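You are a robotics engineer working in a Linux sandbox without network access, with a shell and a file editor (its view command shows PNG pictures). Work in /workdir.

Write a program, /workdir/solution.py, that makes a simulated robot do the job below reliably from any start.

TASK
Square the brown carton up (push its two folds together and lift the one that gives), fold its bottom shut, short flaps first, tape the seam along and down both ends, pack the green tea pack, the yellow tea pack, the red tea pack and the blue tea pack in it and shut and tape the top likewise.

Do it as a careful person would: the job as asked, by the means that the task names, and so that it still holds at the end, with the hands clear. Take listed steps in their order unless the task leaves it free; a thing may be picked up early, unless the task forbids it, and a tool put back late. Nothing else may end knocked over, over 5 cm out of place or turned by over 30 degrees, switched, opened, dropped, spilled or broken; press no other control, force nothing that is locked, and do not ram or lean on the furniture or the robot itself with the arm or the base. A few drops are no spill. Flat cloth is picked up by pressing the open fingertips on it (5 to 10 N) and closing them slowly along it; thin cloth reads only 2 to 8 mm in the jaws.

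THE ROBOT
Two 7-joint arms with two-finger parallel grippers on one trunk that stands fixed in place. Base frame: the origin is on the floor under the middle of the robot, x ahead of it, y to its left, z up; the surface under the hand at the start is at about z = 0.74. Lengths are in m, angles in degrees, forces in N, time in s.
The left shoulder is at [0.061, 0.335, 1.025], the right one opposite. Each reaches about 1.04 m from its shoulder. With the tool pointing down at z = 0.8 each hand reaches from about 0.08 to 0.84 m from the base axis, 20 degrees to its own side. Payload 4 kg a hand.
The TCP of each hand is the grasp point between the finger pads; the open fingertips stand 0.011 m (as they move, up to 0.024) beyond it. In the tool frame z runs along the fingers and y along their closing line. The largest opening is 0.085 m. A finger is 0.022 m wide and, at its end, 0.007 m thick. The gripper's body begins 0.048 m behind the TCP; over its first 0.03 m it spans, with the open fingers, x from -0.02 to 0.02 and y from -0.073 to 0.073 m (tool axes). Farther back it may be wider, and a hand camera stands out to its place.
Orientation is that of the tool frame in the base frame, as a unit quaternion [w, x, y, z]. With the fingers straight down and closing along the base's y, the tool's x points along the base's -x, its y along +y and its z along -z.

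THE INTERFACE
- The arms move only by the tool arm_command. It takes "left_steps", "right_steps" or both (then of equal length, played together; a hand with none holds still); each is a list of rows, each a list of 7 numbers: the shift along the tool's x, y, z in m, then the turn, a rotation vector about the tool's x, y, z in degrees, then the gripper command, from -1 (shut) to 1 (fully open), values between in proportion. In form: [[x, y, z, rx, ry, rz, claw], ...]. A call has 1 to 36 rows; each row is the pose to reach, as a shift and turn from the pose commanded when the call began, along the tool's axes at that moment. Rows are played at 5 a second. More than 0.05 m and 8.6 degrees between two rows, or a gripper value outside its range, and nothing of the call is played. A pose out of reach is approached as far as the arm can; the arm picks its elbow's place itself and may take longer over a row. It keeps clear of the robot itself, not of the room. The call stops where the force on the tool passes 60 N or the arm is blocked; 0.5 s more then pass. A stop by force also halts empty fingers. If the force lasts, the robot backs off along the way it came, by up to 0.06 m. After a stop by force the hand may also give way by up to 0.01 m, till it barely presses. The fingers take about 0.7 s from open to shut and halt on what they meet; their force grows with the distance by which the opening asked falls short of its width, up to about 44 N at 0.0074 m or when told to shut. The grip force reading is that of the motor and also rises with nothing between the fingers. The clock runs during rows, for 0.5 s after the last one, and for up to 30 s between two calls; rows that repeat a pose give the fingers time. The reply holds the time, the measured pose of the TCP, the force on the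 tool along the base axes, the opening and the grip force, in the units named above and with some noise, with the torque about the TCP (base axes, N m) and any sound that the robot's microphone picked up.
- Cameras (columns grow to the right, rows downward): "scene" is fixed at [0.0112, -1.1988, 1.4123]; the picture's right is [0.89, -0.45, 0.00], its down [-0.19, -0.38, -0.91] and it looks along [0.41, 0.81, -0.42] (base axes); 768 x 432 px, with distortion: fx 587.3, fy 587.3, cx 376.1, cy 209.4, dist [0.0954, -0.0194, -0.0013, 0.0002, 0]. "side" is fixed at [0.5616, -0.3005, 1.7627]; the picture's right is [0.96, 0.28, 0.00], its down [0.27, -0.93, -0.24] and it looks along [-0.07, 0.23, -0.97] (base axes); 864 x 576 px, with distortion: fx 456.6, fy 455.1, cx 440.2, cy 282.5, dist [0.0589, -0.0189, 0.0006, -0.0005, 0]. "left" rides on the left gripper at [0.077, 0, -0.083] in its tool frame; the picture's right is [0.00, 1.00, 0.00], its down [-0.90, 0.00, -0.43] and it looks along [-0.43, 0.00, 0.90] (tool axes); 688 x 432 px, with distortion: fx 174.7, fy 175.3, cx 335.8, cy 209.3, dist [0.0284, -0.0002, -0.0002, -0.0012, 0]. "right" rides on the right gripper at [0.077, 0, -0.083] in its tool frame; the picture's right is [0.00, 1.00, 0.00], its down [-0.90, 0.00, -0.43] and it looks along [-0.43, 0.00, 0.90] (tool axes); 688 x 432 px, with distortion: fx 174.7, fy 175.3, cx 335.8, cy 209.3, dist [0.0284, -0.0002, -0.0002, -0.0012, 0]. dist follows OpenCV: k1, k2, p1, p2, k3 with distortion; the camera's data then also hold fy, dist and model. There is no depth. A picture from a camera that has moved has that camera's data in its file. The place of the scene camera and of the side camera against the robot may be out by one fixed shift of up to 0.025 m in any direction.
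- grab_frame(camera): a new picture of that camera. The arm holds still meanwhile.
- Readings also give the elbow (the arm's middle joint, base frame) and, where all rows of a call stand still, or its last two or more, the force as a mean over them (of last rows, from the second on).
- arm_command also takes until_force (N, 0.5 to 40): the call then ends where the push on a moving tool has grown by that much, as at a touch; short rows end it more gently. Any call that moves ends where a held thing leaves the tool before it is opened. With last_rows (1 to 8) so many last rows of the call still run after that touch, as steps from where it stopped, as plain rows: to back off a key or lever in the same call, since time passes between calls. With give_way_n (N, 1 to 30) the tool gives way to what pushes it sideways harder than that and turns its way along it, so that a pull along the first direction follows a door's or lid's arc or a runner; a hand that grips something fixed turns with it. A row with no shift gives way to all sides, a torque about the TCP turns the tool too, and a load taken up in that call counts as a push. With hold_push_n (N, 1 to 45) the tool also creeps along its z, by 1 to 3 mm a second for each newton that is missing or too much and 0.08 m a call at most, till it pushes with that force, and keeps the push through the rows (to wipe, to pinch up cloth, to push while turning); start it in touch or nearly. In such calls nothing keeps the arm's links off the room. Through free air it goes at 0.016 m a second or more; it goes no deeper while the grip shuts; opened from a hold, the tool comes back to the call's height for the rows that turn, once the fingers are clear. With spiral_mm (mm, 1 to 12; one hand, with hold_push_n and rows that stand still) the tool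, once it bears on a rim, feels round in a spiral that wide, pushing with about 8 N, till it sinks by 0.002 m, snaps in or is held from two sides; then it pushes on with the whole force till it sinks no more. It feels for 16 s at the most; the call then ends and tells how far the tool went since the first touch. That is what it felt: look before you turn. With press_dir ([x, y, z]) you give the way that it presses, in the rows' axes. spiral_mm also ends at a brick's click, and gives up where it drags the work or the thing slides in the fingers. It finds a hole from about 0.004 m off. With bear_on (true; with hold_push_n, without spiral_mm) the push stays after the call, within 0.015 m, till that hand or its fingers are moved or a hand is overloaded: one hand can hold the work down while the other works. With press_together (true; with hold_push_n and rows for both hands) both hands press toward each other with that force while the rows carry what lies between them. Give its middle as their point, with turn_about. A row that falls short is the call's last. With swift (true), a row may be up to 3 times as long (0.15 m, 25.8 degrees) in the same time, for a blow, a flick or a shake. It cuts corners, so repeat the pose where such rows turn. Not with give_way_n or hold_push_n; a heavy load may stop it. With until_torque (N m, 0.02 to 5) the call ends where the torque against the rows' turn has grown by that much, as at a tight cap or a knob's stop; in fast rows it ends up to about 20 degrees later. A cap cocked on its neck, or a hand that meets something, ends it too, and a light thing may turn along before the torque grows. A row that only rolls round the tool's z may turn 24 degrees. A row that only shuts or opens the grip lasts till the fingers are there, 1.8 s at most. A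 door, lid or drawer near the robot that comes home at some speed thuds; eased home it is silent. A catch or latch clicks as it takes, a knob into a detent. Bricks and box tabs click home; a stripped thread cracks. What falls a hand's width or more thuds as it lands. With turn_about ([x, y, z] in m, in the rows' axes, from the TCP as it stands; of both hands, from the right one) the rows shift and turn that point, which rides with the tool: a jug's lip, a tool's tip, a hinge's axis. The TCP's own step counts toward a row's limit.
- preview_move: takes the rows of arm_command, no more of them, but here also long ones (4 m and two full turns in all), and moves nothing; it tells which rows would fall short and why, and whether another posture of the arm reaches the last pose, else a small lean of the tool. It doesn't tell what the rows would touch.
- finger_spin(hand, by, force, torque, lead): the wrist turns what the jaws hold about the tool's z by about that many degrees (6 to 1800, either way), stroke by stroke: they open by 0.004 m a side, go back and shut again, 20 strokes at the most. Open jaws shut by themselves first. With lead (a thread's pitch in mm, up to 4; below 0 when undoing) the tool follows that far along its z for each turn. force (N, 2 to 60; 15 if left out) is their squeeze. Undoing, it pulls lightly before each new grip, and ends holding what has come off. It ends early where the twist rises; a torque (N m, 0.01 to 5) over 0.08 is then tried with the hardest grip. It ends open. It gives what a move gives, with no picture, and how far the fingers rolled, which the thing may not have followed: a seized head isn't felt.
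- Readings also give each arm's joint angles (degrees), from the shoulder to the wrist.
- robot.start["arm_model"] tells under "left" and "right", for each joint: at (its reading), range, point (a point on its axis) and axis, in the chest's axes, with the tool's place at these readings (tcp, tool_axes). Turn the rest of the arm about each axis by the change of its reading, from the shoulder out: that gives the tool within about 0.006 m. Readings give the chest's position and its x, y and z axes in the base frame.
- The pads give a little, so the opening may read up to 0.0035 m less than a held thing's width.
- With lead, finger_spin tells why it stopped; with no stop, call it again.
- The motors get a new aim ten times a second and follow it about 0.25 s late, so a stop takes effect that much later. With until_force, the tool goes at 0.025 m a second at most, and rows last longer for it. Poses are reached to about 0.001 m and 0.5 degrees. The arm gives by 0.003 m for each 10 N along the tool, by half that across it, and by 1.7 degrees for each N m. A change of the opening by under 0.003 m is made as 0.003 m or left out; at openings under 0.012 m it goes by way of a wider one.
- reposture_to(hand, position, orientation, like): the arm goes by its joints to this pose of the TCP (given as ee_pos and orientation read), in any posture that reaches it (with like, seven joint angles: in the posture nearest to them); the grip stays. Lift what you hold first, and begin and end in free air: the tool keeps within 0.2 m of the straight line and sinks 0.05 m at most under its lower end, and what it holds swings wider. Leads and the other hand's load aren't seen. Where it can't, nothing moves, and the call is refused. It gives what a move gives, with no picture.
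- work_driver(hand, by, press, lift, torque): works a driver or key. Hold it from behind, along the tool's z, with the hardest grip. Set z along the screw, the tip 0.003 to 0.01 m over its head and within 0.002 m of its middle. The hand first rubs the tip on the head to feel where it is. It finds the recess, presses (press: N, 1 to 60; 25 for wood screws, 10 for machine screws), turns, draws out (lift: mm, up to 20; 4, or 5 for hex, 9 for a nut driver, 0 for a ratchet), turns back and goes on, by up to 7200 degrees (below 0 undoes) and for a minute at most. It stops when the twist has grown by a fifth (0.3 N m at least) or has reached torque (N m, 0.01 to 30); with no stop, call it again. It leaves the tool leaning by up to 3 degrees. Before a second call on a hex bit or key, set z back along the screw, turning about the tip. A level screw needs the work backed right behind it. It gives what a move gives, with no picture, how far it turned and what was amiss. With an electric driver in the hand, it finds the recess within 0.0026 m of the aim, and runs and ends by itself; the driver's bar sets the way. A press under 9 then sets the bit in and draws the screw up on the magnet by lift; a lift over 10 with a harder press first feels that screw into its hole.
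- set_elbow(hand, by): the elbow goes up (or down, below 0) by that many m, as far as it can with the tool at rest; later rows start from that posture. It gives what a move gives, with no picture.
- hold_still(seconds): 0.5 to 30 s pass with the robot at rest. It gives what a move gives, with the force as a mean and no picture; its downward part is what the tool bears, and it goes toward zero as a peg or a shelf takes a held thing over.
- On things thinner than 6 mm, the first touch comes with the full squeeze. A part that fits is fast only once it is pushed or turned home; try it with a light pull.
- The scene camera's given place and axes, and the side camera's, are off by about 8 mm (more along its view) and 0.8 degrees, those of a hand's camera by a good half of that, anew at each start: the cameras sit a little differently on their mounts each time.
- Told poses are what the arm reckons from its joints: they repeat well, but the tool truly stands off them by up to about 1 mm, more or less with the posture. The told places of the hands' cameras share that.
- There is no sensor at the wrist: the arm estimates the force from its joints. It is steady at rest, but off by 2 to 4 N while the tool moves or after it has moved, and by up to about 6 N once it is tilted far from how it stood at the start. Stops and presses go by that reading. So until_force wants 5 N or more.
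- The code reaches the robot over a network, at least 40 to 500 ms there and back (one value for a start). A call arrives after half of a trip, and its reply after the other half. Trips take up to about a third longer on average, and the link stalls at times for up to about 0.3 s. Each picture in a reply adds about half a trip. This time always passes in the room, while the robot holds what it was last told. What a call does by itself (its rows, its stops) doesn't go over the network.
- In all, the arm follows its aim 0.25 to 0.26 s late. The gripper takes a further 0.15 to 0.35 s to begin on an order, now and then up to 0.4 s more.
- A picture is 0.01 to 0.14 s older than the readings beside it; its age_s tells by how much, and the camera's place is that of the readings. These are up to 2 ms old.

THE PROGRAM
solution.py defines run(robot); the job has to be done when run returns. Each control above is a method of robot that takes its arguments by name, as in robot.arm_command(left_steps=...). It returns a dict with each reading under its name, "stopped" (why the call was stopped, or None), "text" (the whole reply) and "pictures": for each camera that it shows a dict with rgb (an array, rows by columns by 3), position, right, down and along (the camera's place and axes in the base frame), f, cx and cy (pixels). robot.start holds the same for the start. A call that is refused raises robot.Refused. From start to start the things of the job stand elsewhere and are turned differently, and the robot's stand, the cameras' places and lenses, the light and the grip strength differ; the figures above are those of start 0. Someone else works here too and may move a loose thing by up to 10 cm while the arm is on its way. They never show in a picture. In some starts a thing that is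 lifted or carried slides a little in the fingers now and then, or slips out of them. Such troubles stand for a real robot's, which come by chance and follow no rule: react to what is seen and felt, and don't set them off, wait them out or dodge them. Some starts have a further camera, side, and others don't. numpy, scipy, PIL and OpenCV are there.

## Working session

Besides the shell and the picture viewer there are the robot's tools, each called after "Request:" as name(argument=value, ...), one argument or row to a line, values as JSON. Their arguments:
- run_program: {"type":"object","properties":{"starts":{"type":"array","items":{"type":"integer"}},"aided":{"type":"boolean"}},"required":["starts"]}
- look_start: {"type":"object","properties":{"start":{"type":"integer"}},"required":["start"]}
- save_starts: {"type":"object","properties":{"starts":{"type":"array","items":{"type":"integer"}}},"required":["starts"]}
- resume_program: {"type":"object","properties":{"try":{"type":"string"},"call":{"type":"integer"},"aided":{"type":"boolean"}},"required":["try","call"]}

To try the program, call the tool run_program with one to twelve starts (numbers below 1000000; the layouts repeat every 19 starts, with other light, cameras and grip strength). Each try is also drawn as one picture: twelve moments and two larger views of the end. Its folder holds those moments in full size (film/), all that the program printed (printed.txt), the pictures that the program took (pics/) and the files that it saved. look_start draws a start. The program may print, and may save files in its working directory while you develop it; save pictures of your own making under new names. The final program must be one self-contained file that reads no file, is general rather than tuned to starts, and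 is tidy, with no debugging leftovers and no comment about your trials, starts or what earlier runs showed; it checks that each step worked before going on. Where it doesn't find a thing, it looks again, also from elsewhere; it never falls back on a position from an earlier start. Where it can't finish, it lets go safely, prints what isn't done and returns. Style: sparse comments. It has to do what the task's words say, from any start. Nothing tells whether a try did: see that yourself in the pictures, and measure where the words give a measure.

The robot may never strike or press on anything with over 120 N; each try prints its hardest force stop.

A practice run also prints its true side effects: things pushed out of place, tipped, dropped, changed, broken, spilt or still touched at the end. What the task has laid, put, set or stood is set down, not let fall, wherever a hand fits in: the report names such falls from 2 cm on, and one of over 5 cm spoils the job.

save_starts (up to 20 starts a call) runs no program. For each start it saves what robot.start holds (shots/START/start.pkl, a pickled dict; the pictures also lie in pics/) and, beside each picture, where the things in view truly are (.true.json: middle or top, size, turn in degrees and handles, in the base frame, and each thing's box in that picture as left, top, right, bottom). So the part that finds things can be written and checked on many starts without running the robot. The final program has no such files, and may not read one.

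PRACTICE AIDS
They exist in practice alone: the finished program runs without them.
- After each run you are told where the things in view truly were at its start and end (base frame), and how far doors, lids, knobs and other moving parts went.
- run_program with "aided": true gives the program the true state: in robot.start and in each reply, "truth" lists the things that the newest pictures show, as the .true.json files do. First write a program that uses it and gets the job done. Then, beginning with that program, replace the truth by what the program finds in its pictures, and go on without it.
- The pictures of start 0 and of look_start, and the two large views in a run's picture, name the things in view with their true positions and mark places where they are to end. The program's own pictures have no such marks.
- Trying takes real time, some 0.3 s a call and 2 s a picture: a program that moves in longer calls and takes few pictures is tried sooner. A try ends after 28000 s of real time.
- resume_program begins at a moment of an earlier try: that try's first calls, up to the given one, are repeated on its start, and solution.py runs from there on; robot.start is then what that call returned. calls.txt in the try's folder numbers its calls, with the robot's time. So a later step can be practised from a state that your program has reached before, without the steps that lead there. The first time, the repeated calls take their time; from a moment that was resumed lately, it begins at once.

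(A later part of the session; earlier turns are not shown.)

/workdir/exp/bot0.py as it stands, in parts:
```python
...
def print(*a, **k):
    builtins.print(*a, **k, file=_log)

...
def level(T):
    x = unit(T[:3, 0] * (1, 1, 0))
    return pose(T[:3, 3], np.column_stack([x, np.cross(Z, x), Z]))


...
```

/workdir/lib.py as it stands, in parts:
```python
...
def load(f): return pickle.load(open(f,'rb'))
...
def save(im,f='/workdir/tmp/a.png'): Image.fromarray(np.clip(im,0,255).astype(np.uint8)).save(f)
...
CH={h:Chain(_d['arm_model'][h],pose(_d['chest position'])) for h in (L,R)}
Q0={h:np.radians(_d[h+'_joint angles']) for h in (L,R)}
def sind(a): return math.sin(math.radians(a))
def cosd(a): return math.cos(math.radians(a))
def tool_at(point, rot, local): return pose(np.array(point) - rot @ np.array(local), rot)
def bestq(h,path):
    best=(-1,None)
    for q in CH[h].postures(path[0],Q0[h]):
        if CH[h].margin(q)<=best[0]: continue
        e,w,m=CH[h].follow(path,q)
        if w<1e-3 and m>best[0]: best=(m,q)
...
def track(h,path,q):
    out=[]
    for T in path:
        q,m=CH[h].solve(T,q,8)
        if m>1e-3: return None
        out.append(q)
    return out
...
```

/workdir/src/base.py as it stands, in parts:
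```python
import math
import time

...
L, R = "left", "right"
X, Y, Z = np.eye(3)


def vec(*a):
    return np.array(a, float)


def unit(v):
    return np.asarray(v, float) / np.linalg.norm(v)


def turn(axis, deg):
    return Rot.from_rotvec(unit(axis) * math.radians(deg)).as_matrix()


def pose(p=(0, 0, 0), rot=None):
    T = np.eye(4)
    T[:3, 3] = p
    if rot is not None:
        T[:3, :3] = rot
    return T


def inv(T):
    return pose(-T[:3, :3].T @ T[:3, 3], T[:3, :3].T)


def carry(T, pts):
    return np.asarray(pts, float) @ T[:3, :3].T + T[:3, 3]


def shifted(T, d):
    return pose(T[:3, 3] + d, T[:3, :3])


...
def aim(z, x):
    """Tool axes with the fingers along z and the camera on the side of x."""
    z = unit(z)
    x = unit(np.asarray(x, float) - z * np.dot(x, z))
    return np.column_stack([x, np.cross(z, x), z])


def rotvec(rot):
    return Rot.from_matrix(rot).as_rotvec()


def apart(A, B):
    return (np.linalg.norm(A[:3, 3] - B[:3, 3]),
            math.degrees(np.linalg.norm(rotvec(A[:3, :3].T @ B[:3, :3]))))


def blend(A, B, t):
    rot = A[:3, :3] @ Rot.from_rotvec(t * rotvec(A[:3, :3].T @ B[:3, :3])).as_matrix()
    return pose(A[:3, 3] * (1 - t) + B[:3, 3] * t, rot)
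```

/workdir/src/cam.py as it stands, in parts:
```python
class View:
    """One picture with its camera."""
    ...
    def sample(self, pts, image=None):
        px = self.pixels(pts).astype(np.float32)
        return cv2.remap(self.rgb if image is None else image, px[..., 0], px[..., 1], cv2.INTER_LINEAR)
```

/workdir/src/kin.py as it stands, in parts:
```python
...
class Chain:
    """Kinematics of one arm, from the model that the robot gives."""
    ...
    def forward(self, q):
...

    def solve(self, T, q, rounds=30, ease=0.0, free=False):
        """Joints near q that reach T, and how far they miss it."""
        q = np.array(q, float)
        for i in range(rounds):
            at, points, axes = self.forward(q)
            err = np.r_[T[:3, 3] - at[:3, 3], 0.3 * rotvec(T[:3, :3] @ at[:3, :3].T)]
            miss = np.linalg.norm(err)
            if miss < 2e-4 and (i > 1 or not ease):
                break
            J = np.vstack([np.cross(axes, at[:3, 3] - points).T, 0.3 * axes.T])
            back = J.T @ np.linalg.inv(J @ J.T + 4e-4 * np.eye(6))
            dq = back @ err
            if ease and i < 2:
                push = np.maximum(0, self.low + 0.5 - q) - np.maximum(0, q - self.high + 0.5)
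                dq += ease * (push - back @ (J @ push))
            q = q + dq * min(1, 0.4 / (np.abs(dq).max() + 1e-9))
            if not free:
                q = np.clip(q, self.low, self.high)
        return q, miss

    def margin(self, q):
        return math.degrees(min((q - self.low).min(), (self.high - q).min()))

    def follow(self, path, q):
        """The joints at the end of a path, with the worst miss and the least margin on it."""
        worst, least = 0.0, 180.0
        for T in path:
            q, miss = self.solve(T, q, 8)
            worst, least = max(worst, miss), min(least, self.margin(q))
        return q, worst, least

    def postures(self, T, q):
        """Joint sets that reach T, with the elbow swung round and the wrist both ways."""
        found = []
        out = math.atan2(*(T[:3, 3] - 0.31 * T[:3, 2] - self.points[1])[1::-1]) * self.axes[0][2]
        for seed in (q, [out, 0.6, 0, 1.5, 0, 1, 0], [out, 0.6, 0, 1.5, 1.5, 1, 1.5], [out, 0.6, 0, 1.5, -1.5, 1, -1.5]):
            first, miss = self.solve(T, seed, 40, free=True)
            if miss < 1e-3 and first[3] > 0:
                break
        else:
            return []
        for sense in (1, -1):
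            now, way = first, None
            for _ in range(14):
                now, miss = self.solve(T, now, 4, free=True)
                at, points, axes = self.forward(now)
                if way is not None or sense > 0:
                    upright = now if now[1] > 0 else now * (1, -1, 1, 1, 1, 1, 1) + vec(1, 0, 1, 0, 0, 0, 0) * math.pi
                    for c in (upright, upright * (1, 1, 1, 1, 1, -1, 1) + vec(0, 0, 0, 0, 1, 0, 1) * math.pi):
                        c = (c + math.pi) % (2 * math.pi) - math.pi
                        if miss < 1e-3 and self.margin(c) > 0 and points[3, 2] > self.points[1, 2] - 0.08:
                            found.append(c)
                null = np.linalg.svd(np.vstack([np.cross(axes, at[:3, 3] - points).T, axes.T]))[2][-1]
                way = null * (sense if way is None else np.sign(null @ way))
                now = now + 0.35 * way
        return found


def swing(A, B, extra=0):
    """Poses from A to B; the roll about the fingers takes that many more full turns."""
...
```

```bash
cd /workdir
cat summ.py; ls shots/0 shots/0/pics; ./py - <<'EOF'
from lib import *
d=load('shots/3/start.pkl'); print([k for k in d]); print(d['text'][-600:])
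for f in glob.glob('shots/3/**/*.true.json',recursive=True)[:1]:
    t=json.load(open(f)); print(f); print(json.dumps(t)[:2500])
EOF
```

```text
import json,pickle,glob,numpy as np
for s in range(19):
    d=pickle.load(open(f'shots/{s}/start.pkl','rb'))
    T={}
    packs=[]
    for f in glob.glob(f'shots/{s}/pics/*.true.json'):
        for t in json.load(open(f))['things']:
            if t['name']=='tea pack':
                k=(tuple(t['centre']),tuple(t['size']),t['yaw'])
                if k not in packs: packs.append(k)
            else: T[t['name']]=t
    c=T.get('brown carton')
    print(s,list(d['pictures']),'L',d['left_ee_pos'],'R',d['right_ee_pos'],'chest',d['chest position'],d['chest axes'][0])
    print('   carton',c and (c['centre'],c['size'],c['yaw']), 'inside',T.get('brown carton inside'))
    print('   packs',packs)
    print('   other',[k for k in T if 'carton' not in k])
shots/0:
pics
start.pkl

shots/0/pics:
000_left.json
000_left.png
000_left.true.json
000_right.json
000_right.png
000_right.true.json
000_scene.json
000_scene.png
000_scene.true.json
000_side.json
000_side.png
000_side.true.json
['stopped', 'text', 'clock', 'left_ee_pos', 'left_orientation', 'left_wrist_force', 'left_torque', 'left_finger_gap', 'left_grasp_force', 'left_joint angles', 'left_elbow', 'right_ee_pos', 'right_orientation', 'right_wrist_force', 'right_torque', 'right_finger_gap', 'right_grasp_force', 'right_joint angles', 'right_elbow', 'chest position', 'chest axes', 'pictures', 'arm_model']
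ce: [0.0, 0.0, 0.0]
left_torque: [0.0, 0.0, 0.0]
left_finger_gap: 0.0853
left_grasp_force: 0.1
left_joint angles: [-18.4, 23.8, -46.9, 79.6, 17.3, 83.8, 152.2]
left_elbow: [0.2151, 0.389, 1.4119]
right_ee_pos: [0.5135, -0.1796, 1.0331]
right_orientation: [0.001, 0.0, 1.0, 0.001]
right_wrist_force: [0.0, 0.0, 0.0]
right_torque: [0.0, 0.0, 0.0]
right_finger_gap: 0.0853
right_grasp_force: 0.1
right_joint angles: [-9.3, 30.9, -47.0, 77.3, 22.4, 81.1, 143.1]
right_elbow: [0.268, -0.3719, 1.3879]
chest position: [0.0002, 0.0001, 1.0248]
chest axes: [[1.0, 0.0, 0.0], [0.0, 1.0, 0.0], [0.0, 0.0, 1.0]]
shots/3/pics/000_side.true.json
{"time_s": 0.0, "things": [{"name": "brown carton", "centre": [0.536, -0.111, 0.742], "size": [0.2, 0.101, 0.004], "yaw": -84.0, "tilt": 0, "foot_top_z": [0.74, 0.744], "box": [390, 315, 491, 365]}, {"name": "tea pack", "centre": [0.38, 0.045, 0.78], "size": [0.07, 0.052, 0.08], "yaw": -107.0, "tilt": 0, "foot_top_z": [0.74, 0.82], "box": [399, 398, 452, 453]}, {"name": "brown carton inside", "top": [0.492, -0.116, 0.814], "size": [0.188, 0.128], "yaw": -84.0}, {"name": "tea pack", "centre": [0.52, 0.156, 0.78], "size": [0.07, 0.052, 0.08], "yaw": -60.0, "tilt": 0, "foot_top_z": [0.74, 0.82], "box": [293, 358, 349, 422]}, {"name": "tea pack", "centre": [0.515, 0.067, 0.78], "size": [0.07, 0.052, 0.08], "yaw": -6.0, "tilt": 0, "foot_top_z": [0.74, 0.82], "box": [345, 332, 394, 396]}, {"name": "tea pack", "centre": [0.685, 0.134, 0.78], "size": [0.07, 0.052, 0.08], "yaw": -105.0, "tilt": 0, "foot_top_z": [0.74, 0.82], "box": [258, 277, 313, 329]}, {"name": "brown carton back wall", "centre": [0.55, -0.251, 0.751], "moves": "turns", "axis": [-1.0, -0.1, 0.0], "pivot": [0.56, -0.35, 0.749], "now": 178.0, "shut_open": [90.0, 0.0], "box": [452, 221, 575, 316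]}, {"name": "brown carton back bottom flap", "centre": [0.464, -0.259, 0.751], "handles": [[0.44, -0.294, 0.751]], "moves": "turns", "axis": [0.1, -1.0, 0.0], "pivot": [0.5, -0.256, 0.751], "now": 0.0, "shut_open": [90.0, 0.0], "box": [491, 253, 601, 345]}, {"name": "brown carton left wall", "centre": [0.533, -0.081, 0.748], "moves": "turns", "axis": [-1.0, -0.1, 0.0], "pivot": [0.54, -0.151, 0.749], "now": 2.0, "shut_open": [90.0, 0.0], "box": [392, 276, 488, 362]}, {"name": "brown carton front bottom flap", "centre": [0.45, -0.12, 0.742], "handles": [[0.42, -0.09, 0.742]], "moves": "turns", "axis": [-0.1, 1.0, 0.0], "pivot": [0.486, -0.116, 0.742], "now": -0.0, "shut_open": [90.0, 0.0], "box": [428, 316, 541, 396]}, {"name": "brown carton left bottom flap", "centre": [0.451, -0.089, 0.748], "handles": [[0.426, -0.114, 0.749]], "moves": "turns", "axis": [0.1, -0.99, 0.03], "pivot": [0.487, -0.086, 0.748], "now": 0.0, "shut_open": [90.0, 0.0], "box": [426, 315, 513, 393]}, {"name": "brown carton right wall", "centre": [0.553, -0.281, 0.744], "moves": "turns", "axis": [-1.0, -0.1, 0.0], "pivot": [0.546, -0.211, 0.743], "now": 2.0, "shut_open": [90.0, 0.0]}, {"name": "brown carton right bottom flap", "centre": [0.471, -0.289, 0.744], "handles": [[0.442, -0.269, 0.743]], "moves": "turns", "axis": [-0.1, 0.99, -
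```

```bash
cd /workdir && cat > tmp/maps.py <<'EOF'
from lib import *
tiles=[]
x0,x1,y0,y1,res=0.1,1.0,-0.85,0.35,0.003
for s in range(19):
    d=load(f'shots/{s}/start.pkl')
    xs=np.arange(x1,x0,-res); ys=np.arange(y1,y0,-res)
    g=np.stack([*np.meshgrid(xs,ys,indexing='ij'),np.full((len(xs),len(ys)),0.74)],-1)
    v=View(d['pictures']['side' if 'side' in d['pictures'] else 'right'])
    im=v.sample(g).copy()
    for x in np.arange(.2,1,.1):
        for y in np.arange(-.8,.31,.1):
            cv2.circle(im,(int((y1-y)/res),int((x1-x)/res)),3 if abs(x-.5)<.01 and abs(y+.2)<.01 else 1,(0,255,255),-1)
    cv2.putText(im,str(s),(5,20),0,0.7,(255,255,0),2)
    tiles.append(im)
tiles.append(tiles[0]*0)
save(np.vstack([np.hstack(tiles[i:i+4]) for i in range(0,20,4)]))
EOF
./py tmp/maps.py
```

```text
(no output)
```

View /workdir/tmp/a.png

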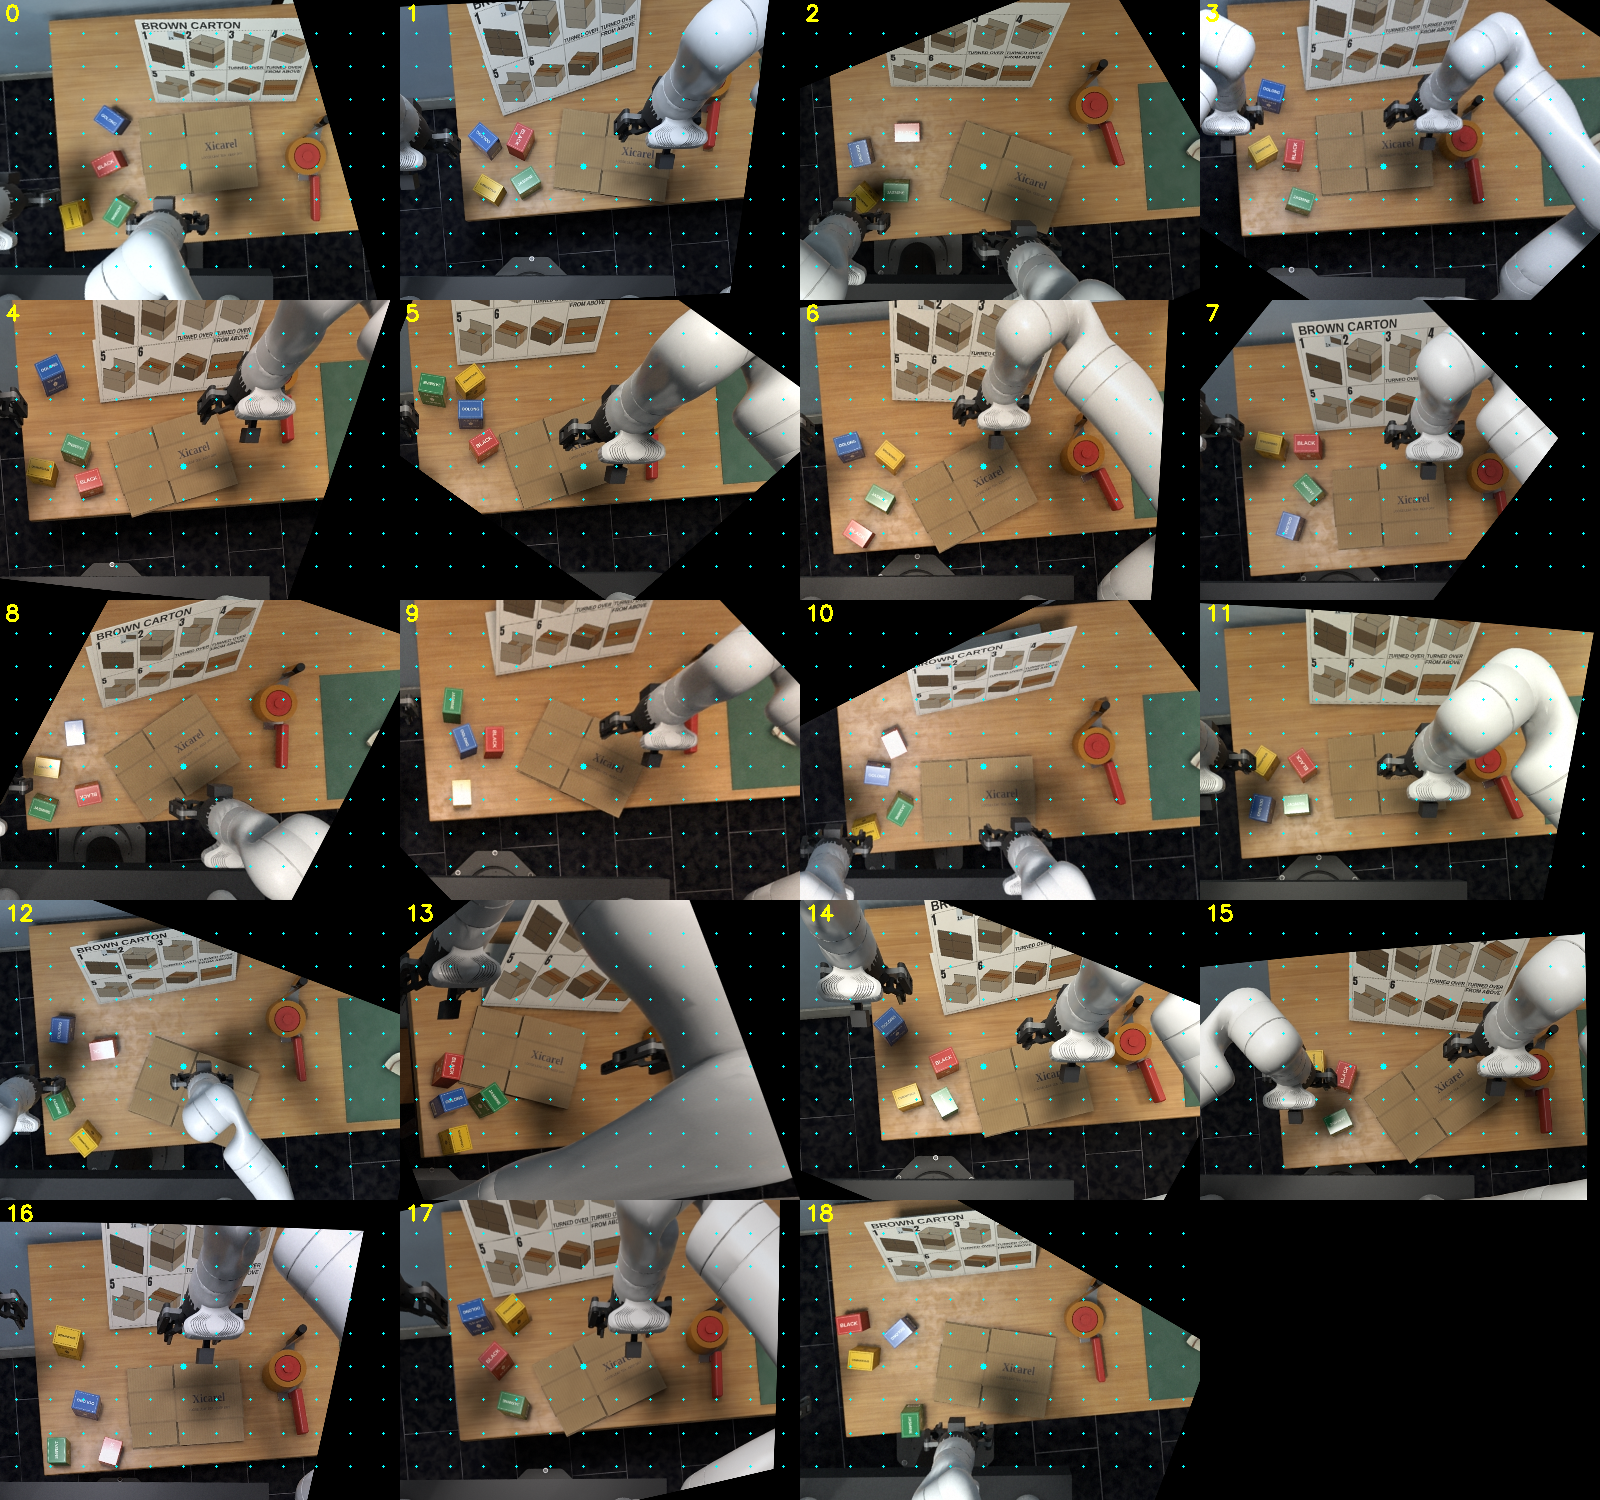

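```bash
cd /workdir && cat runs/*/log.txt | grep -E "cut:|    >" | sed -E 's/[-0-9.]+/N/g' | cut -c1-330 | sort | uniq -c | sort -rn | head -24; tail -3 runs/021_start18/calls.txt | cut -c1-200; ./py - <<'EOF'
from lib import *
for s in range(19):
    P={}
    for f in glob.glob(f'shots/{s}/pics/*.true.json'):
        for t in json.load(open(f))['things']:
            if t['name']=='tea pack': P[tuple(t['centre'])]=pose(t['centre'],turn(Z,t['yaw']))
    P=list(P.values()); out=[]
    e=np.array([(x,y,0) for x in np.linspace(-.035,.035,30) for y in np.linspace(-.026,.026,30)])
    for A in P:
        q=np.vstack([carry(inv(A)@B,e) for B in P if B is not A])
        m=np.abs(q[:,1])<.014
        out.append(np.abs(q[m,0]).min()-.035 if m.any() else .2)
    print(s,np.round(sorted(out)[:2],3),end=' ')
EOF
```

```text
     18     > stops so far: N, the hardest at N N
     12     > right joints allow a turn about the tool's z of: [N, N]
      7     > left hand out of reach, approached as far as the arm can: row N (row N: joint N at its end (N is at the shoulder); short by N m and N degrees)
      6   cut:  ['right hand out of reach, approached as far as the arm can: row N (row N: joint N at its end (N is at the shoulder); short by N m and N degrees)']
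      5   cut: stopped in row N (left hand): the held thing left the tool; the commanded pose is now the measured one []
      5     > stops so far: N
      4   cut: stopped in row N (right hand): the arm was blocked (hand on something outside); the commanded pose is now the measured one []
      4     > right hand out of reach, approached as far as the arm can: row N (row N: joint N at its end (N is at the shoulder); short by N m and N degrees)
      4     > left hand out of reach, approached as far as the arm can: row N (row N: joint N, N at its end (N is at the shoulder); short by N m and N degrees)
      3   cut:  ['right hand out of reach, approached as far as the arm can: row N (row N: joint N, N at its end (N is at the shoulder); short by N m and N degrees)']
      2   cut: stopped in row N (right hand): the arm was blocked; the commanded pose is now the measured []
      1   cut: stopped in row N (right hand): the held thing left the tool; the commanded pose is now the measured one []
      1   cut: stopped in row N (right hand): the held thing left the tool; the commanded pose is now the []
      1   cut: stopped in row N (right hand): the force on the tool passed its limit at N N (the readings are from after the stop); the commanded pose is now the measured one []
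      1   cut: stopped in row N (right hand): the force on the tool changed by as much as was asked; the []
      1   cut: stopped in row N (right hand): the force on the tool changed by as much as was asked; the  []
      1   cut: stopped in row N (right hand): the arm was blocked; the commanded pose is now the measure []
      1   cut: stopped in row N (left hand): the held thing left the tool; the commanded pose is now the  []
      1   cut: stopped in row N (left hand): the force on the tool passed its limit at N N (the readings are from after the stop); the commanded pose is now the measured one []
      1   cut: stopped in row N (left hand): the force on the tool changed by as much as was asked; the  []
      1   cut: stopped in row N (left hand): the arm was blocked; the commanded pose is now the measured  []
      1   cut: stopped in row N (left hand): the arm was blocked (hand on something outside); the commanded pose is now the measured one []
      1   cut: stopped in row N (left hand): the arm was blocked (forearm on something outside); the commanded pose is now the measured one []
      1     > the left forearm leant on something, up to N N
105 220.2 s grab_frame
106 220.5 s grab_frame
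107 220.7 s grab_frame
0 [0.2 0.2] 1 [0.033 0.105] 2 [0.035 0.057] 3 [0.033 0.065] 4 [0.059 0.2  ] 5 [0.038 0.048] 6 [0.069 0.2  ] 7 [0.031 0.034] 8 [0.057 0.119] 9 [0.03 0.04] 10 [0.041 0.054] 11 [0.034 0.052] 12 [0.056 0.059] 13 [0.03  0.038] 14 [0.059 0.2  ] 15 [0.069 0.2  ] 16 [0.2 0.2] 17 [0.035 0.2  ] 18 [0.05  0.099] 
```

```bash
cd /workdir && cat > tmp/t4.py <<'EOF'
from lib import *
import sys
h=sys.argv[1]; s=-1 if h==L else 1
S=[(0.39,-0.27),(0.46,-0.18),(0.46,-0.33),(0.53,-0.18),(0.53,-0.3)]
print(h,S)
def fam(h,path):
    best={1:-1,-1:-1}
    for q in CH[h].postures(path[0],Q0[h]):
        f=1 if q[5]>0 else -1
        if CH[h].margin(q)<=best[f]: continue
        qs=track(h,path,q)
        if qs is None: continue
        m=min(CH[h].margin(k) for k in qs)
        e=min(np.linalg.norm(CH[h].forward(k)[1][3,:2]) for k in qs)
        if e>0.15: best[f]=max(best[f],m)
    return "%3d/%3d"%(best[1],best[-1])
for yaw in (-80,-95,-110):
 for tilt,a0 in ((58,55),(58,40),(48,45),(68,50)):
  row=[]
  for x,y in S:
    W=pose((x,y,0),turn(Z,yaw))
    path=[W@pose((0,0,np.interp(a,(0,30,70,90),(0.83,0.9,0.9,0.81))),turn(X,a0-a))@tool_at((s*0.1035,0,0),turn(Y,tilt*s)@aim(-Z,-s*X),(0.011,0,0.018)) for a in range(0,91,15)]
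    row.append(fam(h,path))
  print(yaw,tilt,a0,' | '.join(row))
EOF
time (./py tmp/t4.py left > tmp/o1.txt &  ./py tmp/t4.py right > tmp/o2.txt; wait); cat tmp/o1.txt; echo; cat tmp/o2.txt
```

```text
left [(0.39, -0.27), (0.46, -0.18), (0.46, -0.33), (0.53, -0.18), (0.53, -0.3)]
-80 58 55   0/  9 |   5/  6 |  -1/ 25 |  14/ 16 |   1/ 29
-80 58 40   3/ 10 |   7/  8 |   7/ 26 |  14/ 19 |   9/ 31
-80 48 45  12/ 12 |   6/  6 |  19/ 28 |  14/ 16 |  16/ 31
-80 68 50   9/ 10 |  10/ 11 |  10/ 26 |  21/ 22 |  20/ 33
-95 58 55  15/ 15 |  17/ 18 |  20/ 32 |  27/ 30 |  26/ 39
-95 58 40  12/ 18 |  22/ 21 |  20/ 35 |  34/ 34 |  30/ 39
-95 48 45  14/ 15 |  15/ 15 |  20/ 32 |  26/ 27 |  24/ 25
-95 68 50  21/ 22 |  20/ 27 |  20/ 38 |  26/ 39 |  22/ 47
-110 58 55  27/ 30 |  33/ 34 |  27/ 30 |  21/ 19 |  -1/ -1
-110 58 40  33/ 34 |  27/ 21 |  -1/ -1 |  -1/ -1 |  -1/ -1
-110 48 45  26/ 26 |  19/ 20 |  -1/ -1 |  -1/ -1 |  -1/ -1
-110 68 50  27/ 39 |  27/ 35 |  27/ 37 |  26/ 23 |  -1/ -1

right [(0.39, -0.27), (0.46, -0.18), (0.46, -0.33), (0.53, -0.18), (0.53, -0.3)]
-80 58 55  24/ 18 |  27/ 21 |   6/  5 |  17/ 14 |  -1/ -1
-80 58 40  15/ 12 |  17/ 13 |  -1/ -1 |   3/  3 |  -1/ -1
-80 48 45  18/ 14 |  18/ 15 |  -1/ -1 |   3/  2 |  -1/ -1
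-80 68 50  21/ 15 |  20/ 19 |   2/  1 |  16/ 12 |  -1/ -1
-95 58 55  24/ 23 |  18/ 18 |  24/ 19 |  28/ 28 |  21/ 18
-95 58 40  25/ 21 |  21/ 21 |  13/ 10 |  28/ 23 |   9/  7
-95 48 45  15/ 15 |  10/ 10 |  15/ 12 |  21/ 21 |   9/  8
-95 68 50  26/ 25 |  25/ 29 |  22/ 16 |  24/ 30 |  20/ 15
-110 58 55   9/  8 |   1/  0 |  23/ 22 |   9/  9 |  24/ 24
-110 58 40  10/ 10 |   3/  3 |  25/ 24 |  12/ 12 |  28/ 24
-110 48 45   0/  0 |  -1/ -1 |  15/ 15 |   2/  2 |  17/ 17
-110 68 50  18/ 18 |  11/ 11 |  26/ 29 |  20/ 20 |  25/ 32
real	0m4.955s
user	0m9.568s
sys	0m0.106s
```

```bash
cd /workdir && mkdir -p dev && cp -r src old_src && python3 - <<'EOF'
s=open('src/base.py').read()
s=s.replace('''X, Y, Z = np.eye(3)
''','''X, Y, Z = np.eye(3)
SIDES = ((L, -1), (R, 1))
TABLE, OPEN = 0.74, 0.085


class Trouble(Exception):
    """A step did not go as planned."""
''')
s=s.replace('''def unit(v):''','''def sind(deg):
    return math.sin(math.radians(deg))


def cosd(deg):
    return math.cos(math.radians(deg))


def wrap(deg, period=360):
    return (deg + period / 2) % period - period / 2


def bearing(v):
    return math.degrees(math.atan2(v[1], v[0]))


def unit(v):''')
s=s.replace('''def inv(T):''','''def level(x, y, z, yaw):
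    return pose((x, y, z), turn(Z, yaw))


def inv(T):''')
s=s.replace('''def rotvec(rot):''','''def tool_at(point, rot, local):
    """The pose with these axes that puts its own point `local` on `point`."""
    return pose(np.asarray(point, float) - rot @ np.asarray(local, float), rot)


def rotvec(rot):''')
open('src/base.py','w').write(s)
s=open('src/kin.py').read()
a=s.index('    def margin'); b=s.index('    def postures')
s=s[:a]+'''    def margin(self, q):
        """Degrees left to the nearest joint stop; an elbow that is low or near the trunk counts alike."""
        elbow = self.forward(q)[1][3]
        return min(math.degrees(min((q - self.low).min(), (self.high - q).min())),
                   200 * (np.linalg.norm(elbow[:2]) - 0.13), 200 * (elbow[2] - TABLE - 0.2))

    def follow(self, path, q):
        """The joints at the end of a path and the least margin on it, below zero if it falls short."""
        least = 180.0
        for T in path:
            q, miss = self.solve(T, q, 8)
            least = min(least, self.margin(q) if miss < 1e-3 else -1000 * miss)
        return q, least

'''+s[b:]
s=s.replace('''    def solve(self, T, q, rounds=30, ease=0.0, free=False):''','''    def solve(self, T, q, rounds=30, free=False):''')
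s=s.replace('''            if miss < 2e-4 and (i > 1 or not ease):''','''            if miss < 2e-4:''')
s=s.replace('''        for i in range(rounds):''','''        for _ in range(rounds):''')
s=s.replace('''            back = J.T @ np.linalg.inv(J @ J.T + 4e-4 * np.eye(6))
            dq = back @ err
            if ease and i < 2:
                push = np.maximum(0, self.low + 0.5 - q) - np.maximum(0, q - self.high + 0.5)
                dq += ease * (push - back @ (J @ push))
''','''            dq = J.T @ np.linalg.solve(J @ J.T + 4e-4 * np.eye(6), err)
''')
s=s.replace(''' and points[3, 2] > self.points[1, 2] - 0.08''','')
open('src/kin.py','w').write(s)
EOF
cat > src/arms.py <<'EOF'


def stepped(way, shift=0.05, angle=12):
    """The poses of a way after its first, with more put between them."""
    out = []
    for A, B in zip(way, way[1:]):
        d, a = apart(A, B)
        n = max(1, math.ceil(d / shift), math.ceil(a / angle))
        out += [blend(A, B, (k + 1) / n) for k in range(n)]
    return out


def tip(gap):
    """How far the fingertips stand beyond the TCP."""
    return float(np.interp(gap, (0, 0.02, 0.05, 0.075, OPEN), (0.024, 0.0238, 0.0205, 0.0144, 0.011)))


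def raised(T, z):
    return shifted(T, max(0, z - T[2, 3]) * Z)


class Arms:
    """Moves the hands along poses that are given in the base frame."""

    def __init__(self, robot):
        self.robot, self.last = robot, robot.start
        chest = pose(self.last["chest position"], np.array(self.last["chest axes"]).T)
        self.chain = {h: Chain(self.last["arm_model"][h], chest) for h in (L, R)}
        self.aim = {h: self.at(h) for h in (L, R)}
        self.opening = {L: OPEN, R: OPEN}
        self.heard = ""

    def at(self, h):
        w, x, y, z = self.last[h + "_orientation"]
        return pose(self.last[h + "_ee_pos"], Rot.from_quat([x, y, z, w]).as_matrix())

    def force(self, h):
        return vec(*self.last[h + "_wrist_force"])

    def gap(self, h):
        return self.last[h + "_finger_gap"]

    def joints(self, h):
        return np.radians(self.last[h + "_joint angles"])

    def wait(self, seconds):
        self.last = self.robot.hold_still(seconds=seconds)

    def row(self, h, T):
        step = inv(self.aim[h]) @ T
        claw = np.clip(2 * self.opening[h] / OPEN - 1, -1, 1)
        return [float(v) for v in (*step[:3, 3], *np.degrees(rotvec(step[:3, :3])), claw)]

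    def move(self, ways, speed=0.2, spin=40, **options):
        """Takes the hands together through their poses; true if it ended early at a touch."""
        ways = {h: [self.aim[h]] + (w if isinstance(w, list) else [w]) for h, w in ways.items()}
        rows = []
        for i in range(min(len(w) for w in ways.values()) - 1):
            far = np.max([apart(w[i], w[i + 1]) for w in ways.values()], 0)
            n = max(1, math.ceil(5 * max(far[0] / speed, far[1] / spin) - 1e-6))
            rows += [{h: blend(w[i], w[i + 1], (k + 1) / n) for h, w in ways.items()} for k in range(n)]
        while rows:
            part = rows[:36]
            steps = {h + "_steps": [self.row(h, r[h]) for r in part] for h in ways}
            self.last = self.robot.arm_command(**steps, **options)
            why, text = self.last["stopped"] or "", self.last["text"]
            self.heard += "".join(re.findall("heard.*", text))
            self.aim.update(part[-1])
            if why or "out of reach" in text:
                self.aim.update({h: self.at(h) for h in ways if why or h + " hand out of reach" in text})
            if "as was asked" in why:
                return True
            if "left the tool" in why:
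                # Also told when a push merely ends, so the grip is checked by the steps themselves.
                rows = rows[int(re.search(r"\d+", why).group()):] or rows[-1:]
            elif why or apart_most(self.aim, part[-1]) > 0.01:
                raise Trouble(why or "a pose was out of reach")
            else:
                rows = rows[36:]
        return False

    def grip(self, gaps):
        self.opening.update(gaps)
        self.move({h: self.aim[h] for h in gaps})

    def posture(self, h, way):
        """The widest margin with which some posture follows the way, and that posture."""
        chain, path = self.chain[h], way[:1] + stepped(way)
        best = -99, None
        for q in chain.postures(way[0], self.joints(h)):
            flipped = 8 * (q[5] < 0)
            if chain.margin(q) - flipped > best[0]:
                best = max(best, (chain.follow(path, q)[1] - flipped, q), key=lambda b: b[0])
        return best

    def begin(self, ways, gaps=None, free=TABLE + 0.35):
        """Brings each hand to the start of its way, in a posture that can follow all of it."""
        paths = {}
        for h, way in ways.items():
            options = [swing(self.aim[h], way[0], extra) for extra in (0, 1, -1)]
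            margins = [self.chain[h].follow(p + stepped(way), self.joints(h))[1] for p in options]
            paths[h] = options[int(np.argmax(margins))]
            if max(margins) < 7:
                high = raised(way[0], free)
                margin, q = self.posture(h, [high] + way)
                if margin > max(margins) + 2:
                    self.move({h: raised(self.aim[h], free)})
                    x, y, z, w = Rot.from_matrix(high[:3, :3]).as_quat()
                    self.last = self.robot.reposture_to(hand=h, position=high[:3, 3].tolist(),
                                                        orientation=[w, x, y, z], like=np.degrees(q).tolist())
                    self.aim[h] = self.at(h) if self.last["stopped"] else high
                    paths[h] = swing(self.aim[h], way[0])
        n = max(len(p) for p in paths.values())
        self.opening.update(gaps or {})
        self.move({h: p + p[-1:] * (n - len(p)) for h, p in paths.items()}, 0.249, 42.9)


def apart_most(poses, others):
    """The largest miss between like-named poses, with a degree counted as 3 mm."""
    return max(np.dot(apart(poses[h], T), (1, 0.003)) for h, T in others.items())
EOF
sed -i 's/^import time$/import re/' src/base.py; head -12 src/base.py; cat > tmp/t5.py <<'EOF'
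from lib import *
for h,p in ((L,(0.45,0.1,1.05)),(R,(0.42,-0.3,1.05))):
  for sgn in (1,-1):
    path=[pose(p,turn(Z,sgn*a)@aim(-Z,-X)) for a in range(0,181,10)]
    q,m=CH[h].follow(swing(CH[h].forward(Q0[h])[0],path[0])+path,Q0[h]); print(h,sgn,np.degrees(q).round(),m)
EOF
./py tmp/t5.py
```

```text
import math
import re

import cv2
import numpy as np
from scipy import ndimage, optimize
from scipy.spatial.transform import Rotation as Rot

L, R = "left", "right"
X, Y, Z = np.eye(3)
SIDES = ((L, -1), (R, 1))
TABLE, OPEN = 0.74, 0.085
left 1 [ 38.  20.  11.  81.  -4.  79. -27.] 33.59507567990391
left -1 [  15.   71. -131.   37.   80.  117.  175.] -639.6426505049832
right 1 [  -4.   71. -142.    4.   82.  117.  175.] -905.2556288156765
right -1 [-25.  11. -36.  96.   6.  75. -11.] 23.34444307861327
```

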